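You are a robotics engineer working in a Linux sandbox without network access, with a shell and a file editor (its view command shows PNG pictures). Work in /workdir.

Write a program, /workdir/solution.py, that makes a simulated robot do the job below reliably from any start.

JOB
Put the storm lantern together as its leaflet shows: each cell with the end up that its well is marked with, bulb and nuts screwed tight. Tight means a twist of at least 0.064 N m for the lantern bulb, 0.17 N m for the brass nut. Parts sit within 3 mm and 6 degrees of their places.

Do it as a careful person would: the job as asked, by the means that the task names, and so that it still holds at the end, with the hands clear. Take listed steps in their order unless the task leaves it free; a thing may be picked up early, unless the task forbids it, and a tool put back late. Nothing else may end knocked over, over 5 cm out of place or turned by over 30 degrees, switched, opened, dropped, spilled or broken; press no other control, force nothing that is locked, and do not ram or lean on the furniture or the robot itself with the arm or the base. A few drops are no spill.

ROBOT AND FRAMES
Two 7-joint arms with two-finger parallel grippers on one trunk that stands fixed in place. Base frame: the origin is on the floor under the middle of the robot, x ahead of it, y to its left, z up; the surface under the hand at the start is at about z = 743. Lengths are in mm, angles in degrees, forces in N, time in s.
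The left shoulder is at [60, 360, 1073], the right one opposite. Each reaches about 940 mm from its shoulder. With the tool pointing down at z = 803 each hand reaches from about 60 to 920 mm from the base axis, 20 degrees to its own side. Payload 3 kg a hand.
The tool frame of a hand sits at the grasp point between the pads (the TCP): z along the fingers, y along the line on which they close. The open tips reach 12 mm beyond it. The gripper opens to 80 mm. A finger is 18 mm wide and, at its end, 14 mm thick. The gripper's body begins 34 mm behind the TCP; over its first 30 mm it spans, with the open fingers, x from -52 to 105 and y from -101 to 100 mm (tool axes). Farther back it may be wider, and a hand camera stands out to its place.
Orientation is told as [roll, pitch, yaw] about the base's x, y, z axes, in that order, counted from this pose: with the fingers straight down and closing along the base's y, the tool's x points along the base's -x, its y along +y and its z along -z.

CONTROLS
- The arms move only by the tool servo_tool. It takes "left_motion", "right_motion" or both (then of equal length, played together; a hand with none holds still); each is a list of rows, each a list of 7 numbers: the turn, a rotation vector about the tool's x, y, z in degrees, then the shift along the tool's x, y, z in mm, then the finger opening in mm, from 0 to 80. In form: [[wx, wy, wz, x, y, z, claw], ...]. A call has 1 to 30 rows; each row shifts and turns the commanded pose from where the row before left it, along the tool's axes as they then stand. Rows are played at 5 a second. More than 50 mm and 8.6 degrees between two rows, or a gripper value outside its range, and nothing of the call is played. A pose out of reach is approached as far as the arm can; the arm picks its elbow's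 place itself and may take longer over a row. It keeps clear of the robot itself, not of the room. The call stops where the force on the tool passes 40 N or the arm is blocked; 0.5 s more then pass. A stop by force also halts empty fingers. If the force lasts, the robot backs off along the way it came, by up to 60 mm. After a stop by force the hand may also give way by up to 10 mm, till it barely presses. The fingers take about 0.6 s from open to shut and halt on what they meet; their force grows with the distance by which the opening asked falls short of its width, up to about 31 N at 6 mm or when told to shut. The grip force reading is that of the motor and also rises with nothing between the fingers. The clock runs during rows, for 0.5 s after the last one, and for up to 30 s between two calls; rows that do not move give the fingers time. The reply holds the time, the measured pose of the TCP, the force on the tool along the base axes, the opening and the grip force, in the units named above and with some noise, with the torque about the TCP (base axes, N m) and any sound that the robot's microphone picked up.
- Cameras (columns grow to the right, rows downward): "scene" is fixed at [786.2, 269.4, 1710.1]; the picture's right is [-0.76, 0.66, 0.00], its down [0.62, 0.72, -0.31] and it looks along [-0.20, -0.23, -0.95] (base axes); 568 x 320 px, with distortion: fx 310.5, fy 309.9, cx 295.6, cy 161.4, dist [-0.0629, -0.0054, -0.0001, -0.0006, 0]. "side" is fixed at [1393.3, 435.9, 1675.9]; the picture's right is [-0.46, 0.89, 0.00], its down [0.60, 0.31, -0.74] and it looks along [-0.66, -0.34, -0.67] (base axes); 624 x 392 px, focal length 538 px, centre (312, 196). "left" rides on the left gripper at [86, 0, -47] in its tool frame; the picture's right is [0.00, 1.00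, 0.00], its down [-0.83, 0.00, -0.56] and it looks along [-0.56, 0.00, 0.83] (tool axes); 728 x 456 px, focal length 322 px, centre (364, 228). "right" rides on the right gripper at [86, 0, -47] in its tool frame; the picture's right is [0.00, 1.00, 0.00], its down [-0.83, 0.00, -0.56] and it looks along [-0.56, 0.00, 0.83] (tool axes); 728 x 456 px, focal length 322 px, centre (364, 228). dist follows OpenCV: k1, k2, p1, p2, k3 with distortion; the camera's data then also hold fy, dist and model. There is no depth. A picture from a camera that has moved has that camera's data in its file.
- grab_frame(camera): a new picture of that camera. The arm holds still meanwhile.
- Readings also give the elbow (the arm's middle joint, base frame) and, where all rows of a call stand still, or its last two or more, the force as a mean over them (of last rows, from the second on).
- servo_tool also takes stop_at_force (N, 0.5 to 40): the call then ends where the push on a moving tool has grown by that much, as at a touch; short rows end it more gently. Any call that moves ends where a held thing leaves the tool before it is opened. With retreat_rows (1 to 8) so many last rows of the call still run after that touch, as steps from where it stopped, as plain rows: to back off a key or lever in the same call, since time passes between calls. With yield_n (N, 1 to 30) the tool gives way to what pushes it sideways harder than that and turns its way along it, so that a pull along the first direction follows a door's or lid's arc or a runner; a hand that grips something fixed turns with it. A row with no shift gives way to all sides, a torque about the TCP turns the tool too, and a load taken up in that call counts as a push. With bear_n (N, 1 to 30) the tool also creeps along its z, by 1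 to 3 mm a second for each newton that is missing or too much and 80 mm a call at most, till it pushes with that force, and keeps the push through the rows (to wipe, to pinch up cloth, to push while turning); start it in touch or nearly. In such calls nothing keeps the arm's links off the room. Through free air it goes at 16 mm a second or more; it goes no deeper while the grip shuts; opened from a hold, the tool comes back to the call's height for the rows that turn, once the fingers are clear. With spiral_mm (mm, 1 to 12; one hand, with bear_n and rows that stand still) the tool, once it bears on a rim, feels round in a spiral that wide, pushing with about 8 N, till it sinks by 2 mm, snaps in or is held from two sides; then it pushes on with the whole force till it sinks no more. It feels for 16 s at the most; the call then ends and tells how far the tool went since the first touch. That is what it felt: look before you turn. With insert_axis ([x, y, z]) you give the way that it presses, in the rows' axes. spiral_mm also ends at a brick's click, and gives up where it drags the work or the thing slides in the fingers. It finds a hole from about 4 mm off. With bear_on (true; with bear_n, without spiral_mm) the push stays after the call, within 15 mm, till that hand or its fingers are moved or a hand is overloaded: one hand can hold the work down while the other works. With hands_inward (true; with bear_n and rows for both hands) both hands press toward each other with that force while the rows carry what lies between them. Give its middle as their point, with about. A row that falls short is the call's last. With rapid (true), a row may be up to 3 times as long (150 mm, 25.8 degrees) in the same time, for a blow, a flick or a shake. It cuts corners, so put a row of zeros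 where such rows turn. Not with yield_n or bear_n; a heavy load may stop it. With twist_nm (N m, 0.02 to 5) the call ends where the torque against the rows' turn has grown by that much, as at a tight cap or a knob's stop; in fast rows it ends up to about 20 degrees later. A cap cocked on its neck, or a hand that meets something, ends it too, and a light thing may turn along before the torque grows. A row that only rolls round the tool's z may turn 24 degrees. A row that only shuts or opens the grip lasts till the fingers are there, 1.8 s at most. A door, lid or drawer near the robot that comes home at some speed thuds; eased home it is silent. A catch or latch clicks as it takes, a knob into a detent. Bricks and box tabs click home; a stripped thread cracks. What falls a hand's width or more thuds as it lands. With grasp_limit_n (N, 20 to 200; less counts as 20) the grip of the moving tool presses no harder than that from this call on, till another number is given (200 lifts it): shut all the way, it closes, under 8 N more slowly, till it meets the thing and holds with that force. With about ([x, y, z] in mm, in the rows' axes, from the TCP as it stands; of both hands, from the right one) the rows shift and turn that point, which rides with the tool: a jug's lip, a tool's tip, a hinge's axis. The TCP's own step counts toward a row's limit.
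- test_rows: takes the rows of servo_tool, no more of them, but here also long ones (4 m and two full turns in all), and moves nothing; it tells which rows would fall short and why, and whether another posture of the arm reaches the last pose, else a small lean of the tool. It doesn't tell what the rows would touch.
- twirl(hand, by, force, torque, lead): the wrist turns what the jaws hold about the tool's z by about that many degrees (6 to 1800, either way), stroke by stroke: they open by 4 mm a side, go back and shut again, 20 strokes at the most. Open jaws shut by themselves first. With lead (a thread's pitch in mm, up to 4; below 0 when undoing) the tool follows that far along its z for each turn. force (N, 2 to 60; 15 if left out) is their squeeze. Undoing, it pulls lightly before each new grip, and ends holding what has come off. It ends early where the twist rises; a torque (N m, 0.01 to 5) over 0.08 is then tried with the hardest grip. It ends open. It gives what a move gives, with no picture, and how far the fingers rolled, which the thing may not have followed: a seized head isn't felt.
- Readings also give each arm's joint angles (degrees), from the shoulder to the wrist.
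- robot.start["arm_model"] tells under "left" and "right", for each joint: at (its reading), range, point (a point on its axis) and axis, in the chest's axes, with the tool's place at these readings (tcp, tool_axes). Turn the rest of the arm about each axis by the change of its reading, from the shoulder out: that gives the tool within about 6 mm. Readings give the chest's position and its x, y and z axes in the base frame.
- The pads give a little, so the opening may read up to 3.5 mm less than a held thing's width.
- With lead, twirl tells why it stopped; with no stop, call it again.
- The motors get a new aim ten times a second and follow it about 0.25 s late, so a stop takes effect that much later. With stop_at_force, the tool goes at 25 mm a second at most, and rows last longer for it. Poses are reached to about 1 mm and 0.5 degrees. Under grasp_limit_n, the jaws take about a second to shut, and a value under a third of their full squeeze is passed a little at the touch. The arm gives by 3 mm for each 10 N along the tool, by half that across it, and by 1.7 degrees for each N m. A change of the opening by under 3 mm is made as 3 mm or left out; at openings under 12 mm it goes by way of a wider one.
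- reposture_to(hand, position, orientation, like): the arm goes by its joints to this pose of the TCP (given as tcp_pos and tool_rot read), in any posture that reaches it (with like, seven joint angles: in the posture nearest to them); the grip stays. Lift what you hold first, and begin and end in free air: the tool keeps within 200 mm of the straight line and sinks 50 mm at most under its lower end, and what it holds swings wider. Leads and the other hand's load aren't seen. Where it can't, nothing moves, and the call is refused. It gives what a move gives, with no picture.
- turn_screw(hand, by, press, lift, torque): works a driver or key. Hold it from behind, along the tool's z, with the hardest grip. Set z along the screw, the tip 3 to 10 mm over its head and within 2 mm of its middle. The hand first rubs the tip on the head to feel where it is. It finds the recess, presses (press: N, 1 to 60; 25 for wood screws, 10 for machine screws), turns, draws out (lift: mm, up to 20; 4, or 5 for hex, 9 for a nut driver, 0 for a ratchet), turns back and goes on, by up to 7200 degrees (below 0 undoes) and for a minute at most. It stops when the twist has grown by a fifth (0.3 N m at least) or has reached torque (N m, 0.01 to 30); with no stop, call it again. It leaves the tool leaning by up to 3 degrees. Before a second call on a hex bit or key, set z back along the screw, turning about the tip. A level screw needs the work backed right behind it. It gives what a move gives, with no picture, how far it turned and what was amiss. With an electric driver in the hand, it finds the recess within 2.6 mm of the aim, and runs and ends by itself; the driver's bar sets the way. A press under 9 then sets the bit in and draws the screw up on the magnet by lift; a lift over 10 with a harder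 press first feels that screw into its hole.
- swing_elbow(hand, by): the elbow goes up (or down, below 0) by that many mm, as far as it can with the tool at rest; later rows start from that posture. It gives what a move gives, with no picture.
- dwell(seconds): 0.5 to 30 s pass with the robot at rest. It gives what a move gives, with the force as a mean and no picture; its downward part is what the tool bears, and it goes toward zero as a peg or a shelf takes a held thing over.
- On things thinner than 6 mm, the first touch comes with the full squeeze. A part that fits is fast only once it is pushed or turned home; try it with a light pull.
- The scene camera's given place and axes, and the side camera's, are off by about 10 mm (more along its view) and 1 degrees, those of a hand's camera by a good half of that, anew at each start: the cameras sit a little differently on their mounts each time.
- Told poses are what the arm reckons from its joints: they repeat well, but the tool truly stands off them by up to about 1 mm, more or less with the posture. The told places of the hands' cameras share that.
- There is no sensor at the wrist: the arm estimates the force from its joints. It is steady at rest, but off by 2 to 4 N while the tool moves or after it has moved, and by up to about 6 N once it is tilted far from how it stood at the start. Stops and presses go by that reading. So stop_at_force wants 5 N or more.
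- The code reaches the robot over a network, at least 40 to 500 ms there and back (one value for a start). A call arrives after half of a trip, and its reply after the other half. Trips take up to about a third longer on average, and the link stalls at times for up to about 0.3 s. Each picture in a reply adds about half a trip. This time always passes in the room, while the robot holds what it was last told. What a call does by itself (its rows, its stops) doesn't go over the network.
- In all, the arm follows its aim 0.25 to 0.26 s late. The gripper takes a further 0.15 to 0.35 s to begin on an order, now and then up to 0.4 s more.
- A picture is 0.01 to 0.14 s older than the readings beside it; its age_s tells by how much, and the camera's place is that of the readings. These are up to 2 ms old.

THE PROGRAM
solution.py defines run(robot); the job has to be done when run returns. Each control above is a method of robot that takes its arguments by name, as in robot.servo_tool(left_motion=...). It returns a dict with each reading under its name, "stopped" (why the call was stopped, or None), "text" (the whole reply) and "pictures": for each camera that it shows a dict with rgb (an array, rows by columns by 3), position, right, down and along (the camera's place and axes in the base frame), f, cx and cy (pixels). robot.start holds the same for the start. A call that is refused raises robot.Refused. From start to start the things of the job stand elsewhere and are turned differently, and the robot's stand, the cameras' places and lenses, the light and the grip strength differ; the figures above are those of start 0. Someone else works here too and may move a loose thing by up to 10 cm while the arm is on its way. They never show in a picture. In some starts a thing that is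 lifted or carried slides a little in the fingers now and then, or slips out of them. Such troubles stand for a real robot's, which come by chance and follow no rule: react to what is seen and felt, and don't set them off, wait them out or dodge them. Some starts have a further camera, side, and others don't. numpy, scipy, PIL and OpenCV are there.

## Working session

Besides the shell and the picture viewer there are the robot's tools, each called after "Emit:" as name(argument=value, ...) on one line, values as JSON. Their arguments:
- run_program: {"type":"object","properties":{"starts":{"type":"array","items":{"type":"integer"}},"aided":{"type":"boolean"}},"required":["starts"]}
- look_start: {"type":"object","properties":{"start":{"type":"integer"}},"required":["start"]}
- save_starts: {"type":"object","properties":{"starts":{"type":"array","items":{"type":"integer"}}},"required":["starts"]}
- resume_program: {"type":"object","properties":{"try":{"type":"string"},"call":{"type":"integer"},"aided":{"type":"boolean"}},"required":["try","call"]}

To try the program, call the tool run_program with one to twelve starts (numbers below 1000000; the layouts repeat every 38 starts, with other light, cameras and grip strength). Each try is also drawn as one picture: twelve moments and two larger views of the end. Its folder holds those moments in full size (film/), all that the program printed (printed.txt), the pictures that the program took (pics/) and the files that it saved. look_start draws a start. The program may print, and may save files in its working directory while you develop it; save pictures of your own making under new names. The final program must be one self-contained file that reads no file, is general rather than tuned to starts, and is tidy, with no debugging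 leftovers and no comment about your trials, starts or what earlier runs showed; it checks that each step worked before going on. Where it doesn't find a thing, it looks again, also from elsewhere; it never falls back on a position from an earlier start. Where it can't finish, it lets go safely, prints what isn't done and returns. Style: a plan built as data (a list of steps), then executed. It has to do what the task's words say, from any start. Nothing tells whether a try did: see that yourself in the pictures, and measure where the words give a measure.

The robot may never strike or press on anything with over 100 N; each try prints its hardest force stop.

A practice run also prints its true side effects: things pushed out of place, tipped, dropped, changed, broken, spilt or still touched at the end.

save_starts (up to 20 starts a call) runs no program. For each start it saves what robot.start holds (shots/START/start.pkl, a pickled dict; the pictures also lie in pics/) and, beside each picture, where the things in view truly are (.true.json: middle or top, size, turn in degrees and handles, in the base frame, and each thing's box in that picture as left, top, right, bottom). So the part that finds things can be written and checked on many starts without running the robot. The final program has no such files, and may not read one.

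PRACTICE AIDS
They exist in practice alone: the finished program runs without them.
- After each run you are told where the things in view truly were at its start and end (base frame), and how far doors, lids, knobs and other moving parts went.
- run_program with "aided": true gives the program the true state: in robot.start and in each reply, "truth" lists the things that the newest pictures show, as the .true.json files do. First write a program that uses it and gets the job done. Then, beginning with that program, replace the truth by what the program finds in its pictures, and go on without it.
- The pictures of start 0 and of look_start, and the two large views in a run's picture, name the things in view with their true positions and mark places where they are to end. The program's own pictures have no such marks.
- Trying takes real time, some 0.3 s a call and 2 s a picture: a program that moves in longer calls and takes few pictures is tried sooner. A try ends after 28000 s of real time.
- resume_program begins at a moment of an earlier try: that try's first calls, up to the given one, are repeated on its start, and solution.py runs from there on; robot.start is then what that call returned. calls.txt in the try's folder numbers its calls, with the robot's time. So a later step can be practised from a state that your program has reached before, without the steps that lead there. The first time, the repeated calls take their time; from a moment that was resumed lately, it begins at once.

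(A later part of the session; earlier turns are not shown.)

```bash
cd /workdir/dev; cat p2_view.py p2_find.py
```

```text
# ---------------------------------------------------------------- pictures

CAMERA = np.array([85.7, 0.0, -47.0])


def nudge(change):
    """Small change of a pose, given as a turn and a shift."""
    return shift(change[3:]) @ turn(change[:3])


class View:
    """A picture from a hand camera."""

    def __init__(self, arm, picture):
        self.arm, self.tool, self.width = arm, arm.tool, arm.width
        self.told = shift(apply(arm.tool, CAMERA))
        self.told[:3, :3] = Rotation.from_matrix(np.array([picture[k] for k in ('right', 'down', 'along')]).T).as_matrix()
        self.focal, self.centre = picture['f'], np.array([picture['cx'], picture['cy']]) - 0.5
        self.image = cv2.GaussianBlur(np.asarray(picture['rgb'], np.float32), (0, 0), 0.6)
        self.blockers = []
        self.mask_fingers()

    def mask_fingers(self):
        self.free = np.zeros(self.image.shape[:2], np.uint8)
        self.free[4:-4, 4:-4] = 1
        for box in finger_boxes(self.width):
            outline = self.project(apply(self.tool, box_corners(box, 1.0)))
            cv2.fillConvexPoly(self.free, cv2.convexHull(outline.round().astype(np.int32)), 0)

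    @property
    def camera(self):
        return self.told @ nudge(self.arm.mount_error)

    def project(self, points, camera=None):
        local = apply(inverse(self.camera if camera is None else camera), points)
        return self.centre + self.focal * local[..., :2] / np.maximum(local[..., 2:], 1)

    def sample(self, pixels):
        grid = pixels.reshape(len(pixels), -1, 2).astype(np.float32)
        return cv2.remap(self.image, grid, None, cv2.INTER_CUBIC, borderMode=cv2.BORDER_REPLICATE).reshape(*pixels.shape[:-1], 3)

    def shows(self, points, others=()):
        """Which of the points are in the picture, behind neither the fingers nor other things."""
        columns, rows = np.clip(self.project(points).round(), 0, np.array(self.free.shape[::-1]) - 1).astype(int).T
        seen, eye = self.free[rows, columns] > 0, self.camera[:3, 3]
        for shape, pose in [*others, *self.blockers]:
            back = inverse(pose)
            seen[seen] = ~shape.hides(apply(back, points[seen]), apply(back, eye))
        return seen

    def match(self, things, reach, others=()):
        """Seek the lines of (shape, pose) pairs within `reach` pixels of where they should show."""
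        points, tangents = [], []
        for k, (shape, pose) in enumerate(things):
            own, ways = shape.edges(apply(inverse(pose), self.camera[:3, 3]))
            seen = self.shows(apply(pose, own), [*things[:k], *things[k + 1:], *others])
            points.append(apply(pose, own[seen]))
            tangents.append(ways[seen] @ pose[:3, :3].T)
        points, tangents = np.concatenate(points), np.concatenate(tangents)
        if not len(points):
            return Match(self, points, np.zeros((0, 2)), np.zeros((0, 2)), np.zeros(0))
        pixels = self.project(points)
        along = unit(self.project(points + 0.3 * tangents) - pixels)
        normals = along[:, ::-1] * (1, -1)
        offsets = np.arange(-reach - 1, reach + 1.01, 0.5)
        lines = pixels[:, None] + offsets[:, None] * normals[:, None]
        colours = sum(self.sample(lines + k * along[:, None]) for k in (-1.2, 0, 1.2)) / 3
        slope = np.linalg.norm(colours[:, 2:] - colours[:, :-2], axis=2)
        before, middle, after = slope[:, :-2], slope[:, 1:-1], slope[:, 2:]
        offsets = offsets[2:-2]
        faint = 6 if things[0][0].clear else 12
        worth = np.where((middle >= before) & (middle > after), middle / (middle + faint), 0)
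        best = np.argmax(worth * np.exp(-0.5 * (offsets / (0.8 * reach)) ** 2), axis=1)
        a, b, c, strength = (values[np.arange(len(best)), best] for values in (before, middle, after, worth))
        found = offsets[best] + 0.25 * np.clip((a - c) / np.minimum(a - 2 * b + c, -1e-6), -1, 1)
        return Match(self, points, normals, pixels + found[:, None] * normals, np.clip(strength * 1.6 - 0.2, 0, 1))


@dataclass
class Match:
    """Points in the room, with the lines in a picture that they should lie on."""
    view: View
    points: np.ndarray
    normals: np.ndarray
    pixels: np.ndarray
    strength: np.ndarray

    def misses(self, motion, camera=None):
        return np.einsum('ij,ij->i', self.view.project(apply(motion, self.points), camera) - self.pixels, self.normals)


def solve(misses, strength, start, spread, scale):
    """Robust least squares; each unknown is expected within its `spread` of zero."""
    values, free = np.array(start, float), np.flatnonzero(spread)
    for _ in range(4):
        now = misses(values)
        slopes = np.array([misses(values + 0.01 * np.eye(len(values))[k]) - now for k in free]).T / 0.01
        weighted = slopes.T * (strength / (1 + (now / scale) ** 2) ** 2)
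        prior = 1 / np.asarray(spread, float)[free] ** 2
        values[free] -= np.linalg.solve(weighted @ slopes + np.diag(prior), weighted @ now + prior * values[free])
    return values


def fit(things, views, pivot, spread, others=(), reach=6):
    """The motion that lays the things' lines onto the pictures, and the share of the lines found.

    `spread` tells how far they may turn about, and shift along, the axes of `pivot`.
    """
    def motion(values):
        return pivot @ nudge(values) @ inverse(pivot)

    def misses(values):
        return np.concatenate([match.misses(motion(values) @ inverse(tried)) for match in matches])
    change = np.zeros(6)
    for within in [r for r in (24, 16, 11, 8, 6, 4, 3, 2) if r <= reach]:
        tried = motion(change)
        matches = [view.match([(shape, tried @ pose) for shape, pose in things], within, others) for view in views]
        strength = np.concatenate([match.strength for match in matches])
        if len(strength) < 15:
            return np.eye(4), 0.0
        change = solve(misses, strength, change, spread, within / 2.5)
    return motion(change), float(np.mean(np.minimum(2 * strength, 1) * np.exp(-misses(change) ** 2)))


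# ---------------------------------------------------------------- finding things

class Survey:
    """Pictures laid onto level planes over a square of the table."""
    GRID = 2.0

    def __init__(self, views, middle, half):
        self.views, self.corner = views, np.array(middle[:2], float) - half
        self.size = int(2 * half / self.GRID) + 1
        self.levels = {}

    def lines_at(self, height):
        """How strongly, and at which doubled angle, the pictures show a line at each grid point."""
        if height not in self.levels:
            total, count = np.zeros((2, self.size, self.size), np.float32), 0
            ys, xs = np.mgrid[:self.size, :self.size].astype(np.float32) * self.GRID
            for view in self.views:
                plane = inverse(view.camera) @ shift(self.corner, height)
                local = plane[:3][:, [0, 1, 3]] * (self.GRID, self.GRID, 1)
                lens = np.array([[view.focal, 0, view.centre[0]], [0, view.focal, view.centre[1]], [0, 0, 1]])
                flat, free = (cv2.warpPerspective(image, lens @ local, xs.shape, flags=cv2.INTER_LINEAR | cv2.WARP_INVERSE_MAP)
                              for image in (view.image, view.free))
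                eye = (view.camera[:3, 3] - np.r_[self.corner, height]).astype(np.float32)
                steepness = eye[2] ** 2 / ((xs - eye[0]) ** 2 + (ys - eye[1]) ** 2 + eye[2] ** 2)
                ahead = plane[2, 0] * xs + plane[2, 1] * ys + plane[2, 3] > 0
                weight = cv2.erode(free, np.ones((3, 3))) * ahead * np.clip(steepness * 2 - 0.6, 0, 1).astype(np.float32)
                dx, dy = (cv2.Sobel(flat, -1, *order, scale=1 / 8) for order in ((1, 0), (0, 1)))
                xx, yy, xy = (np.einsum('ijk,ijk->ij', a, b) for a, b in ((dx, dx), (dy, dy), (dx, dy)))
                total += np.array([xx - yy, 2 * xy]) * (weight / (xx + yy + 6))
                count = count + weight
            self.levels[height] = total / (count + 0.25)
        return self.levels[height]

    def candidates(self, shape, rest, yaws, number):
        """The likeliest poses of a shape that lies on the table as `rest` says."""
        points, tangents = shape.edges(apply(inverse(rest), (3, 2, 3000)))
        points, tangents = apply(rest, points), tangents @ rest[:3, :3].T
        low = (np.abs(tangents[:, 2]) < 0.5) & (points[:, 2] < points[:, 2].min() + 110)
        points, tangents = points[low], tangents[low]
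        heights = (points[:, 2] / 4).round() * 4
        half = int(np.hypot(points[:, 0], points[:, 1]).max() / self.GRID) + 2
        scores = []
        for yaw in yaws:
            columns, rows = (apply(turn(yaw * Z), points)[:, :2] / self.GRID + half).round().astype(int).T
            angles = 2 * (np.arctan2(tangents[:, 1], tangents[:, 0]) + np.radians(yaw + 90))
            score = 0
            for height in np.unique(heights):
                here = heights == height
                for lines, part in zip(self.lines_at(TABLE + height), (np.cos(angles), np.sin(angles))):
                    kernel = np.zeros((2 * half + 1,) * 2, np.float32)
                    np.add.at(kernel, (rows[here], columns[here]), part[here] / len(points))
                    score = score + cv2.filter2D(lines, -1, kernel, borderType=cv2.BORDER_CONSTANT)
            scores.append(score)
        scores = np.array(scores)
        best = scores.max(axis=0)
        rows, columns = np.nonzero((best == cv2.dilate(best, np.ones((9, 9)))) & (best > 0.08))
        order = np.argsort(-best[rows, columns])[:number]
        return [shift(self.corner + self.GRID * np.array([columns[k], rows[k]]), TABLE)
                @ turn(yaws[scores[:, rows[k], columns[k]].argmax()] * Z) @ rest for k in order]

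    def find(self, kind, tilts, number, known):
        """Parts of a kind that rest at one of the tilts and are none of the known ones, the surest first."""
        found = []
        for tilt in tilts:
            yaws = np.arange(0, 180, 6) if not kind.round else np.arange(0, 360, 12) if tilt % 180 else [0]
            for pose in self.candidates(kind.shape, kind.resting(tilt), yaws, number + 4 + len(known)):
                part = Part(kind, pose)
                if not any(part.overlaps(other) for other in known) and rate(part, self.views, known) > kind.least_score:
                    belief = (1 if part.sights > 1 else 0.75) * (1 if tilt == kind.tilts[0] else 0.9)
                    found.append((belief * part.score, part))
        parts = []
        for _, part in sorted(found, key=lambda pair: -pair[0]):
            if not any(part.overlaps(other) for other in [*known, *parts]):
                parts.append(part)
        return parts[:number]


def best_views(views, part, others):
    """The nearest pictures of the part, all from the same camera."""
    probes = part.cloud[::max(1, len(part.cloud) // 40)]

    def worth(view):
        ray = view.camera[:3, 3] - part.middle
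        return view.shows(probes, others).mean() ** 2 * ray[2] / (ray @ ray)
    ranked = sorted(((worth(view), view) for view in views), key=lambda pair: -pair[0])
    top, first = ranked[0]
    return [view for value, view in ranked if view.arm is first.arm and value >= top / 2][:3]


def rate(part, views, known):
    """Fit a part that rests on the table to the pictures; returns how sure it is that it is there."""
    others = [other.thing for other in known if np.linalg.norm(other.middle - part.middle) < 250]
    views = best_views(views, part, others)
    tilt = 6 if part.kind.tippy else 0.2
    motion, score = fit([part.thing], views, shift(part.middle), (tilt, tilt, 6, 4, 4, 1), others)
    part.pose = spun_like(motion @ part.pose, part.pose) if part.kind.round else motion @ part.pose
    part.score = score * min(1.0, 0.3 + 1.4 * colour_share(part, views, others))
    part.sights = len(views)
    return part.score


def colour_share(part, views, others):
    """Share of the part's telltale spots that show in the colour they should have."""
    hits = []
    for view in views:
        round_it = np.array([np.r_[part.middle[:2], TABLE] + 50 * heading(a) for a in range(0, 360, 20)])
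        ground = np.log(np.maximum(view.sample(view.project(round_it)), 0) + 3)
        ground_green, ground_red = np.median(ground[:, 1]), np.median(ground[:, 0] - ground[:, 1])
        for test, spots in part.kind.colours:
            spots = apply(part.pose, spots)
            spots = spots[view.shows(spots, [part.thing, *others])]
            if len(spots):
                red, green, blue = np.log(np.maximum(view.sample(view.project(spots)), 0) + 3).T
                hits += list(test(Colour(red - green, blue - green, green - ground_green, red - green - ground_red)))
    return float(np.mean(hits)) if hits else 1.0


def sight_base(view, middle, half, yaws):
    """The base as one picture shows it, allowing for a camera that sits askew; None if it is not there."""
    survey, best, least = Survey([view], middle, half), None, 0.6
    for lift in (0, 12, -12, 24, -24):
        for guess in survey.candidates(BASE, shift(0, 0, lift), yaws, 2):
            for pose in (guess, guess @ turn(90 * Z)):
                motion, score = fit([(BASE, pose)], [view], view.camera, (0.7, 0.7, 2, 6, 6, 10), reach=8)
                if score > least and colour_share(Part(KINDS['base'], motion @ pose), [view], ()) > 0.3:
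                    best, least = motion @ pose, score
        if least > 0.7:
            break
    return best


def calibrate(arm, base, views):
    """Work out from pictures of the base how the camera truly sits on its mount.

    Returns the base's pose as this arm reckons it, and the share of the base's lines that agree.
    """
    def misses(values):
        pose, error = base @ nudge(values[:6]), nudge(values[6:])
        return np.concatenate([match.misses(pose @ inverse(seen), match.view.told @ error) for seen, match in sights])
    sights = []
    for view in views:
        seen = sight_base(view, base[:3, 3], 100, bearing(base[:3, 0]) + np.array([-3, 0, 3]))
        if seen is not None:
            seen = seen if seen[:3, 0] @ base[:3, 0] > 0 else seen @ turn(180 * Z)
            if angle_between(seen[:3, 0], base[:3, 0]) < 10:
                sights.append((seen, view.match([(BASE, seen)], 2)))
    if len(sights) < 4:
        return base, 0.0
    strength = np.concatenate([match.strength for _, match in sights])
    values = np.zeros(12)
    for scale in (100, 10, 3, 1, 0.8):
        values = solve(misses, strength, values, (0.05, 0.05, 10, 20, 20, 2, 1, 1, 1, 6, 6, 10), scale)
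    arm.mount_error = values[6:]
    for view in views:
        view.mask_fingers()
    return base @ nudge(values[:6]), float(np.mean(np.abs(misses(values))[strength > 0.3] < 1))
```

```bash
cd /workdir/dev; cat p3_arm.py
```

```text
# ---------------------------------------------------------------- arms

OPEN = 80.0
FINGER_REACH = 12.0
FLIP = np.diag([-1.0, 1.0, -1.0])       # the tool's axes where its told angles are zero
DRAWN_IN = (-35, 0, 118, 0, 97)         # second to sixth joint, with the hand high and near the shoulder
HAND_BOXES = [((-21, -102, -112), (21, 102, -34)),    # body
              ((-52, -16, -83), (-21, 16, -46)),      # box on its back
              ((21, -5, -100), (80, 5, -72)),         # camera stalk
              ((75, -13, -83), (111, 13, -47)),       # camera
              ((-26, -60, -112), (26, 60, -72)),      # shoulder of the body
              ((-32, -32, -112), (32, 32, -88))]      # flange


def told_angles(tool):
    """Roll, pitch and yaw of a tool pose."""
    axes = tool[:3, :3] @ FLIP
    yaw = bearing(axes[:, 0])
    rest = turn(-yaw * Z)[:3, :3] @ axes
    return [bearing((rest[1, 1], -rest[1, 2])), bearing((rest[0, 0], -rest[2, 0])), yaw]


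def finger_boxes(opening):
    boxes = []
    for side in (1, -1):
        for half_x, inner, outer, back, front in ((9, 0, 14.5, -8, FINGER_REACH), (10.5, 8, 26, -34, -8)):
            ys = sorted([side * (opening / 2 + inner), side * (opening / 2 + outer)])
            boxes.append(((-half_x, ys[0], back), (half_x, ys[1], front)))
    return boxes


def hand_gap(tool, boxes, points):
    """Least distance, up to 40 mm, from the hand's boxes and its wrist to any of the points."""
    local = apply(inverse(tool), points)
    low, high = np.array(HAND_BOXES + boxes, float).transpose(1, 0, 2)
    local = local[(local[:, 2] < high[:, 2].max() + 40) & (np.abs(local) < (150, 150, 300)).all(axis=1)]
    if not len(local):
        return 40.0
    outside = np.maximum(np.maximum(low[:, None] - local, local - high[:, None]), 0)
    gap = np.sqrt(np.einsum('bij,bij->bi', outside, outside).min())
    wrist = np.hypot(np.maximum(np.hypot(local[:, 0], local[:, 1]) - 45, 0), np.maximum(local[:, 2] + 110, 0))
    return float(min(gap, wrist.min(), 40.0))


def box_corners(box, margin=0.0):
    ends = np.add(box, [[-margin], [margin]])
    return np.array([(x, y, z) for x in ends[:, 0] for y in ends[:, 1] for z in ends[:, 2]])


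def hand_corners(tool, boxes):
    return apply(tool, np.concatenate([box_corners(box) for box in HAND_BOXES + boxes]))


def wrist_underside(tool):
    ball = unit([-Z] + [heading(angle) - 0.6 * Z for angle in range(0, 360, 45)])
    return np.concatenate(apply(tool, [(0, 0, -170), (0, 0, -245)])[:, None] + 62 * ball)


@lru_cache
def hand_shape(opening):
    return Shape(*[Body([(0.5, low[2]), (0.5, high[2])], at=np.add(low, high)[:2] / 2,
                        core=np.subtract(high, low)[:2] / 2) for low, high in HAND_BOXES + finger_boxes(opening)])


def segment_gap(a, b, points):
    along = np.clip((points - a) @ (b - a) / ((b - a) @ (b - a)), 0, 1)
    return float(np.linalg.norm(points - a - along[:, None] * (b - a), axis=1).min())


class Trouble(Exception):
    """A step did not work out; the message says what was seen or felt."""


class Arm:
    """One arm: its kinematics, its moves and its camera."""

    def __init__(self, robot, side):
        self.robot, self.side = robot, side
        model = robot.start['arm_model'][side]
        chest = np.eye(4)
        chest[:3, :3] = np.array(robot.start['chest axes']).T
        chest[:3, 3] = robot.start['chest position']
        self.rest_joints = np.array(model['at'], float)
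        self.limits = np.array(model['range'], float)
        self.points = apply(chest, model['point'])
        self.axes = unit(np.array(model['axis']) @ chest[:3, :3].T)
        self.rest_tool = shift(apply(chest, model['tcp']))
        self.rest_tool[:3, :3] = Rotation.from_matrix(chest[:3, :3] @ np.array(model['tool_axes']).T).as_matrix()
        self.roll_sign = np.sign(self.axes[6] @ self.rest_tool[:3, 2])
        self.shoulder = self.points[0]
        self.mount_error = np.zeros(6)
        self.opening = OPEN
        self.held = None        # the part in the fingers
        self.hold = None        # its pose in the tool frame
        self.held_width = 0.0
        self.take(robot.start)
        self.aim = self.tool

    # -- readings

    def take(self, reply):
        self.reply = reply
        self.tool = shift(reply[self.side + '_tcp_pos'])
        angles = Rotation.from_euler('xyz', reply[self.side + '_tool_rot'], degrees=True)
        self.tool[:3, :3] = angles.as_matrix() @ FLIP
        self.joints = np.array(reply[self.side + '_joint angles'], float)
        self.width = reply[self.side + '_grip_width']
        self.force = np.array(reply[self.side + '_contact_force'], float)
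        self.torque = np.array(reply[self.side + '_wrist_torque'], float)
        if self.held:
            self.held.pose = self.tool @ self.hold

    def boxes(self):
        """The fingers, and what they hold, as boxes in the tool frame."""
        if not self.held:
            return finger_boxes(self.opening)
        cloud = apply(self.hold, self.held.kind.shape.cloud)
        return finger_boxes(self.width) + [(cloud.min(axis=0), cloud.max(axis=0))]

    def look(self):
        picture = self.robot.grab_frame(camera=self.side)['pictures'][self.side]
        return View(self, picture)

    # -- kinematics

    def forward(self, joints):
        chain, points, axes = np.eye(4), [], []
        for point, axis, angle in zip(self.points, self.axes, joints - self.rest_joints):
            points.append(chain[:3, :3] @ point + chain[:3, 3])
            axes.append(chain[:3, :3] @ axis)
            joint = turn(axis * angle)
            joint[:3, 3] = point - joint[:3, :3] @ point
            chain = chain @ joint
        return chain @ self.rest_tool, np.array(points), np.array(axes)

    def posture(self, tool):
        """Joint angles that reach the pose with the elbow up and room to spare, or None."""
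        if np.linalg.norm(tool[:3, 3] - 207 * tool[:3, 2] - self.shoulder) > 805:
            return None
        first = self.axes[0][2] * bearing(tool[:3, 3] - 207 * tool[:3, 2] - self.shoulder)
        joints = np.array([first, 15, 0, 110, 0, 60, 0.0])
        joints[6] = self.roll_sign * bearing((inverse(self.forward(joints)[0]) @ tool)[:3, 0])
        for _ in range(30):
            now, points, axes = self.forward(joints)
            error = np.r_[(tool[:3, 3] - now[:3, 3]) / 300, now[:3, :3] @ np.radians(turn_between(now, tool))]
            if np.linalg.norm(error) < 0.002:
                break
            jacobian = np.r_[np.cross(axes, now[:3, 3] - points).T / 300, axes.T]
            jacobian[:, 2] = 0
            step = np.degrees(jacobian.T @ np.linalg.solve(jacobian @ jacobian.T + 1e-3 * np.eye(6), error))
            joints = joints + step * min(1, 30 / np.abs(step).max())
            joints[3] = max(joints[3], 31)
        else:
            return None
        middle = self.limits[6].mean()
        joints[6] = middle + wrap(joints[6] - middle)
        return joints if self.joint_room(joints) > 2 else None

    def joint_room(self, joints):
        return float(np.minimum(joints - self.limits[:, 0], self.limits[:, 1] - joints).min())

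    def roll_room(self, joints):
        """How far the wrist can still roll clockwise."""
        return float(np.max(self.roll_sign * (self.limits[6] - joints[6])))

    def link_gap(self, joints, points):
        """Least distance to any of the points from the forearm, from its bulge on the inner side and from the wrist."""
        tool, at, axes = self.forward(joints)
        bulge = at[4] - np.sign(self.shoulder[1]) * 82 * axes[5]
        rods = (at[3], at[4], 65), (bulge + 0.5 * (at[3] - at[4]), bulge, 58), (at[4], apply(tool, (0, 0, -207)), 58)
        return min(segment_gap(a, b, points) - radius for a, b, radius in rods)

    def drawn_in(self, joints, share):
        """The posture with the hand drawn in and up by that share, facing the same way."""
        return joints + share * (np.r_[joints[0], DRAWN_IN, joints[6]] - joints)

    # -- moves

    def rows(self, way, step, swing):
        rows, pose = [], self.aim
        for goal in way:
            rotation, offset = turn_between(pose, goal).round(4), (goal[:3, 3] - pose[:3, 3]).round(4)
            pace = swing if rotation[:2].any() or offset.any() else 2.6 * swing
            count = max(1, int(np.ceil(max(np.linalg.norm(offset) / step, np.linalg.norm(rotation) / pace))))
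            for _ in range(count):
                along = pose[:3, :3].T @ offset / count
                rows.append([float(v) for v in (*rotation / count, *along, self.opening)])
                pose = pose @ shift(along) @ turn(rotation / count)
        return rows

    def play(self, rows, **options):
        """Send rows; returns why they were stopped, or None."""
        for first in range(0, len(rows), 30):
            self.take(self.robot.servo_tool(**{self.side + '_motion': rows[first:first + 30]}, **options))
            if self.reply['stopped']:
                break
        return self.reply['stopped']

    def at(self, pose):
        return distance(self.tool, pose) < 0.9 and np.linalg.norm(turn_between(self.tool, pose)) < 0.7

    def follow(self, way, step=30.0, swing=8.0, **options):
        """Go through the poses in straight lines; returns why it was stopped, or None."""
        stopped = self.play(self.rows(way, step, swing) + [[0.0] * 6 + [self.opening]], **options)
        self.aim = way[-1] if self.at(way[-1]) and not stopped else self.tool
        return stopped

    def move(self, *way, step=30.0, **options):
        """A move that has to arrive."""
        for _ in range(3):
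            stopped = self.follow(way, step, **options)
            if stopped:
                raise Trouble(f'the {self.side} arm {stopped}')
            if self.at(way[-1]):
                return
            way = way[-1:]
        DEBUG('short', self.side, (way[-1] - self.tool)[:3, 3], turn_between(self.tool, way[-1]), self.joints, self.posture(way[-1]), self.reply['text'].split('chest axes')[1][50:])
        if distance(self.tool, way[-1]) > 3:
            raise Trouble(f'the {self.side} arm falls short of its goal')

    def creep(self, *way):
        """A slow move among things, which ends at a touch."""
        self.move(*way, step=5.0, stop_at_force=9)

    def hop(self, joints, goal, splits=2):
        """One move by the joints; if the robot finds no way, it is made in halves."""
        try:
            self.take(self.robot.reposture_to(hand=self.side, position=goal[:3, 3].tolist(),
                                              orientation=told_angles(goal), like=joints.tolist()))
        except self.robot.Refused:
            DEBUG('refused', self.joints, joints)
            if not splits:
                raise
            halfway = (self.joints + joints) / 2
            self.hop(halfway, self.forward(halfway)[0], splits - 1)
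            self.hop(joints, goal, splits - 1)
        self.aim = self.tool
        if self.reply['stopped']:
            raise Trouble(f"the {self.side} arm {self.reply['stopped']}")

    def swing(self, postures, goal):
        """Go through the postures by the joints, in hops short enough to stay near straight, and end at the pose."""
        hops = []
        for a, b in zip(postures, postures[1:]):
            if np.abs(b - a).max() > 0.5:
                trace = [self.forward(joints)[0] for joints in np.linspace(a, b, 7)]
                count = int(max(sum(map(distance, trace, trace[1:])) / 480, np.abs(b - a).max() / 160)) + 1
                hops += list(np.linspace(a, b, count + 1)[1:])
        for joints in hops[:-1]:
            self.hop(joints, self.forward(joints)[0])
        self.hop(postures[-1], goal)

    def grip(self, opening):
        self.opening = float(np.clip(opening, 0, OPEN))
        self.play([[0.0] * 6 + [self.opening]])
```

```bash
cd /workdir/dev; cat p4_bench.py
```

```text
# ---------------------------------------------------------------- the bench

SURVEY_SPOTS = [(330, 130), (560, 130), (790, 130), (790, -60), (560, -60), (330, -60), (480, -230), (760, -230)]
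TABLE_MIDDLE = (580, -40)
SURROUNDINGS = (30, 210, 280, 300), (0, 285, 285, 380)      # so far beyond the parts, things may stand so high
GAZE = unit((-0.56, 0.0, 0.83))
HIGH = TABLE + ROD_TOP + 22     # what is carried above this clears the rods
LOOKOUT = 105.0                 # from a grasp back to where the part is looked at first


def ring(middle):
    return [middle + 45 * heading(angle) for angle in (0, 120, 240)]


def sag(poses):
    """How far a way dips under the lower of its ends."""
    return min(poses[0][2, 3], poses[-1][2, 3]) - min(pose[2, 3] for pose in poses)


class Bench:
    """What is known of the things on the table, and how to get about among them."""

    def __init__(self, robot):
        self.robot = robot
        self.arms = [Arm(robot, 'left'), Arm(robot, 'right')]
        self.base = None
        self.home = None        # the base's pose as it was found
        self.lantern_lost = False
        self.least_match = 0.4  # share of the lantern's lines that a picture has to show
        self.parts = []
        self.border = ConvexHull(np.multiply(CORNERS, (290, 135)) + TABLE_MIDDLE).equations
        self.marks = []
        self.bumps = []         # tool poses at which a hand met something unforeseen

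    def other(self, arm):
        return self.arms[1 - self.arms.index(arm)]

    def standing(self, *but):
        """The base and the parts that are not in a hand."""
        skipped = [*but, *(arm.held for arm in self.arms)]
        return [part for part in [self.base, *self.parts] if part and part not in skipped]

    def obstacles(self, *but):
        return np.concatenate([part.cloud for part in self.standing(*but)] + [np.zeros((1, 3))])

    def lantern(self):
        return [part for part in self.standing() if part.placed]

    def near(self, point, *but):
        return [part.thing for part in self.standing(*but) if np.linalg.norm(part.middle - point) < 250]

    def move_base(self, motion):
        for part in self.lantern():
            part.pose = motion @ part.pose

    # -- room to move

    def outside(self, points):
        """How far the points lie beyond the patch of the table that the parts were found on."""
        return (points[:, :2] @ self.border[:, :2].T + self.border[:, 2]).max(axis=1)

    def overhang(self, tool, boxes):
        """How deep the hand or the wrist reaches into the unknown: a slope that rises round where the parts lie."""
        points = np.concatenate([hand_corners(tool, boxes), wrist_underside(tool)])
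        return float(max(0, (np.interp(self.outside(points), *SURROUNDINGS) + TABLE - points[:, 2]).max()))

    def gap(self, arm, joints, points):
        """Room that the arm has in a posture, from the table and from the points."""
        tool, boxes = arm.forward(joints)[0], arm.boxes()
        return min(hand_corners(tool, boxes)[:, 2].min() - TABLE, hand_gap(tool, boxes, points), arm.link_gap(joints, points))

    def raised(self, arm, tool):
        """The pose, lifted as far as the arm can to bring the hand and its load above the rods and the unknown."""
        need = max(HIGH - hand_corners(tool, arm.boxes())[:, 2].min(), self.overhang(tool, arm.boxes()))
        lifts = [moved(tool, lift * Z) for lift in np.arange(need, 0, -15)]
        return next((pose for pose in lifts if arm.posture(pose) is not None), tool)

    def rise(self, arm):
        top = self.raised(arm, arm.aim)
        stopped = distance(top, arm.aim) > 3 and arm.follow([top])
        if stopped:
            raise Trouble(f'the {arm.side} arm {stopped}')

    def crossing(self, arm, start, end):
        """Postures that lead from start to end, with the hand drawn in as far as it takes to clear everything."""
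        other = self.other(arm)
        points = np.concatenate([self.obstacles()[::2], apply(other.tool, hand_shape(OPEN).cloud[::9])])

        def overhang(joints):
            return self.overhang(arm.forward(joints)[0], arm.boxes())
        room = min(18, self.gap(arm, start, points), self.gap(arm, end, points)) - 2
        depth = max(overhang(start), overhang(end)) + 5
        for share in (0, 0.2, 0.4, 0.7, 1):
            way = [start, arm.drawn_in(start, share), arm.drawn_in(end, share), end]
            legs = [np.linspace(a, b, int(np.linalg.norm((b - a) / (2, 2, 3, 2, 4, 4, 8))) + 2) for a, b in zip(way, way[1:])]
            if (all(self.gap(arm, joints, points) >= room and overhang(joints) <= depth for leg in legs for joints in leg)
                    and all(sag([arm.forward(joints)[0] for joints in leg]) < 35 for leg in legs)):
                return way
        raise Trouble(f'no clear way for the {arm.side} arm')

    def travel(self, arm, goal):
        """Go up, across by the joints, and slowly down to the goal."""
        above = self.raised(arm, goal)
        end = arm.posture(above)
        if end is None:
            raise Trouble(f'the {arm.side} arm cannot reach its goal')
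        self.rise(arm)
        arm.swing(self.crossing(arm, arm.joints, end), above)
        DEBUG('went', arm.side, arm.joints.round().astype(int).tolist(), P(arm.tool), distance(arm.tool, above))
        if above is not goal:
            arm.creep(goal)

    def rest_pose(self, arm):
        return shift(370, np.sign(arm.shoulder[1]) * 400, 1230) @ downward(0)

    def parked(self, arm):
        return distance(arm.tool, self.rest_pose(arm)) < 10

    def park(self, arm):
        if not self.parked(arm):
            self.travel(arm, self.rest_pose(arm))

    def go(self, arm, goal):
        """Travel with the other arm out of the way."""
        self.park(self.other(arm))
        self.travel(arm, goal)

    def go_over(self, arm, goal):
        self.go(arm, self.raised(arm, goal))

    # -- looking

    def viewpoint(self, arm, target, yaw, lean, reach, floor):
        """A pose with the target in the middle of the picture and the whole hand above `floor`, or None."""
        outward = bearing(target - arm.shoulder)
        for extra in (0, 12, 24, 36, 48):
            pose = turn(-extra * heading(outward + 90)) @ downward(yaw, lean)
            pose = moved(pose, target - apply(pose, CAMERA + reach * GAZE))
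            gaze = pose[:3, :3] @ GAZE
            pose = moved(pose, gaze / gaze[2] * max(0, floor - hand_corners(pose, arm.boxes())[:, 2].min()))
            if gaze[2] < -0.5 and arm.posture(pose) is not None and arm.posture(moved(pose, 40 * Z)) is not None:
                return pose
        return None

    def look_down(self, arm, spot, yaw=0.0):
        """A wide picture of the table round a spot, if the arm can take one."""
        pose = self.viewpoint(arm, np.r_[spot[:2], TABLE], yaw, -30, 300, TABLE + 270)
        if pose is None:
            return []
        self.go_over(arm, pose)
        return [arm.look()]

    def look_round(self, middle, spots, yaw):
        """Wide pictures of the spots, taken by the nearer of the free hands where it can."""
        arms = sorted((arm for arm in self.arms if not arm.held), key=lambda arm: np.linalg.norm(arm.shoulder[:2] - middle[:2]))
        spots = np.clip(np.array(spots)[:, :2], np.min(SURVEY_SPOTS, axis=0), np.add(np.max(SURVEY_SPOTS, axis=0), 60))
        return [view for spot in spots for view in self.look_down(arms[0], spot, yaw) or self.look_down(arms[-1], spot, yaw)]

    def set_up_camera(self, arm, views):
        """Look at the base from all round and learn from it how the camera sits."""
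        side, target = np.sign(arm.shoulder[1]), apply(self.base.pose, (0, 0, 57))
        outward, views = bearing(target - arm.shoulder), list(views)
        for stations in (((85, 0, 240), (40, 10, 250), (0, -25, 250), (-45, 0, 330), (-95, 0, 240)),
                         ((-70, -15, 280), (-20, 5, 260), (20, -10, 300), (65, -15, 280))):
            for yaw, lean, reach in stations:
                pose = self.viewpoint(arm, target, outward + side * yaw, lean, reach, TABLE + ROD_TOP + 25)
                if pose is not None:
                    self.go_over(arm, pose)
                    views.append(arm.look())
            pose, agreement = calibrate(arm, self.base.pose, views)
            if agreement > 0.75:
                self.base.pose = pose
                return views
        raise Trouble(f'the {arm.side} camera does not show the base clearly')

    def sweep(self):
        """Wide pictures of the whole table, by camera; sights the base in them."""
        views = {arm: [] for arm in self.arms}
        for yaw in (0, 50):
            for arm, spots in zip(self.arms, (SURVEY_SPOTS[:5], SURVEY_SPOTS[3:])):
                for spot in spots:
                    for view in self.look_down(arm, spot, yaw * np.sign(arm.shoulder[1])):
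                        views[arm].append(view)
                        seen = None if self.base else sight_base(view, spot, 260, np.arange(0, 90, 6))
                        if seen is not None:
                            self.base = Part(KINDS['base'], upright(seen, TABLE), placed=True)
            if self.base:
                return views
        raise Trouble('the base is not in sight')

    def survey(self):
        """Find the base, set up both cameras on it, find the parts and read the marks of the wells."""
        self.base, self.parts = None, []
        wide = self.sweep()
        views = [view for arm in self.arms[::-1] for view in self.set_up_camera(arm, wide[arm])]
        survey, kinds = Survey(views, TABLE_MIDDLE, 440), list(KINDS.values())[1:]
        for kind in kinds:
            self.parts += survey.find(kind, kind.tilts[:1], kind.count, self.standing())
        DEBUG('survey', P(self.base.pose), [(p.kind.name[-4:], round(p.score, 2), p.sights) for p in self.parts])
        self.marks = [self.read_mark(corner, views) for corner in CORNERS]
        for part in [part for part in self.parts if part.sights < 2 or part.score < part.kind.least_score + 0.12]:
            if not self.verify(part, self.standing(part), views):
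                self.parts.remove(part)
        for kind in kinds:
            while kind.holds and sum(part.kind is kind for part in self.parts) < kind.count:
                self.parts.append(self.search(kind, views=views))
        self.border, self.home = ConvexHull(self.obstacles()[:-1, :2]).equations, upright(self.base.pose, TABLE)
        DEBUG('survey', self.marks, [(p.kind.name[-4:], P(p.pose)) for p in self.parts])

    def read_mark(self, corner, views):
        """+1 or -1: the sign printed beside the well in that corner."""
        spots = np.array([(0, 3), (0, -3), (3, 0), (-3, 0), (4, 4), (-4, -4), (4, -4), (-4, 4)])
        spots = apply(self.base.pose, np.c_[spots + np.multiply(corner, 40), np.full(len(spots), DECK)])
        upright = level = 0.0
        for view in views:
            if np.linalg.norm(view.camera[:3, 3] - spots[0]) < 330 and view.shows(spots, [self.base.thing]).all():
                light = view.sample(view.project(spots))[:, 0]
                light = light - np.median(light[4:])
                upright, level = upright + light[:2].mean(), level + light[2:4].mean()
        return 1 if upright > 0.55 * level else -1

    def sight_lantern(self, views, load=None):
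        """Refit the lantern, as far as it is built, to pictures in which the hand may hold a load."""
        was = self.base.pose
        self.move_base(upright(self.base.pose, TABLE) @ inverse(self.base.pose))
        firm = [part for part in self.lantern() if not part.kind.round]
        for view in views:
            view.blockers = [(load.kind.shape, view.tool @ view.arm.hold)] if load else []
        best, motion = 0.0, None
        for reach in (4, 11):
            change, score = fit([part.thing for part in firm], views, self.base.pose, (0.15, 0.15, 2, 3, 3, 0.7),
                                self.near(self.base.middle, *firm), reach)
            best, motion = (score, change) if score > best + 0.03 else (best, motion)
            if best > 0.55:
                break
        for view in views:
            view.blockers = []
        self.lantern_lost = best < self.least_match
        if self.lantern_lost:
            DEBUG('lantern lost', best)
            raise Trouble('the lantern does not show where it stood')
        self.move_base(motion)
        DEBUG('lantern', (inverse(was) @ self.base.pose)[:3, 3], P(self.base.pose), best, reach)

    def seek_lantern(self):
        """Find the lantern anew by its topmost firm part."""
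        middle, firm = self.base.middle, [part for part in self.lantern() if not part.kind.round]
        top = max(firm, key=lambda part: part.pose[2, 3])
        views = self.look_round(middle, ring(middle), 0)
        views = [view for view in views if view.arm is views[0].arm]
        yaws, fits = bearing(top.pose[:3, 0]) + np.arange(-84, 85, 6), []
        for pose in Survey(views, middle, 200).candidates(top.kind.shape, shift(0, 0, top.pose[2, 3] - TABLE), yaws, 3):
            for spin in (0, 90, -90):
                guess = pose @ turn(spin * Z) @ inverse(top.pose)
                change, score = fit([(part.kind.shape, guess @ part.pose) for part in firm], views,
                                    guess @ self.base.pose, (0.15, 0.15, 5, 5, 5, 1), reach=8)
                fits += [(score, change @ guess)] if guess[0, 0] > 0 else []
        score, motion = max(fits, key=lambda pair: pair[0], default=(0, None))
        DEBUG('seek lantern', score, motion is not None and P(motion @ self.base.pose))
        if score < 0.45:
            raise Trouble('the lantern is not in sight')
        if distance(motion @ self.base.pose, self.base.pose) < 3:
            self.least_match = 0.28
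        self.move_base(motion)
        self.lantern_lost = False

    def confirm(self, part, views):
        """Refit a loose part to new pictures; returns whether they, and the newest of them, show it where it was."""
        was, known = part.pose, self.standing(part)
        if all(rate(part, some, known) > part.kind.least_score for some in [views[-1:], views][:len(views)]):
            return True
        DEBUG('not confirmed', part.kind.name, P(was), P(part.pose), part.score)
        part.pose = was
        return False

    def verify(self, part, known, views):
        """Take new pictures of a part's place, which are added to the views; returns whether it shows in them."""
        closer = self.look_round(part.middle, ring(part.middle)[1:], 15)
        views += closer
        there = bool(closer) and rate(part, closer, known) > part.kind.least_score
        DEBUG('verify', part.kind.name, P(part.pose), part.score, part.sights)
        return there

    def search(self, kind, last=None, views=()):
        """Find a part that is none of the known ones: round its last place, then all over the table."""
        rounds = [(np.array(TABLE_MIDDLE), SURVEY_SPOTS, 440, yaw) for yaw in (25, -25)]
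        if last is not None:
            rounds.insert(0, (last, ring(last), 230, 0))
        views, known = list(views), self.standing()
        for middle, spots, half, yaw in rounds:
            views += self.look_round(middle, spots, yaw)
            for part in Survey(views, middle, half).find(kind, kind.tilts, 2, known):
                DEBUG('search', kind.name, half, P(part.pose), part.score, part.sights)
                if self.verify(part, known, views):
                    return part
        raise Trouble(f'the {kind.name} is not in sight')

    def seek(self, part, views=()):
        """Find a part that is not where it was; it is forgotten if that fails."""
        if part is self.base:
            self.seek_lantern()
        else:
            self.parts.remove(part)
            self.parts.append(self.search(part.kind, part.middle, views))
```

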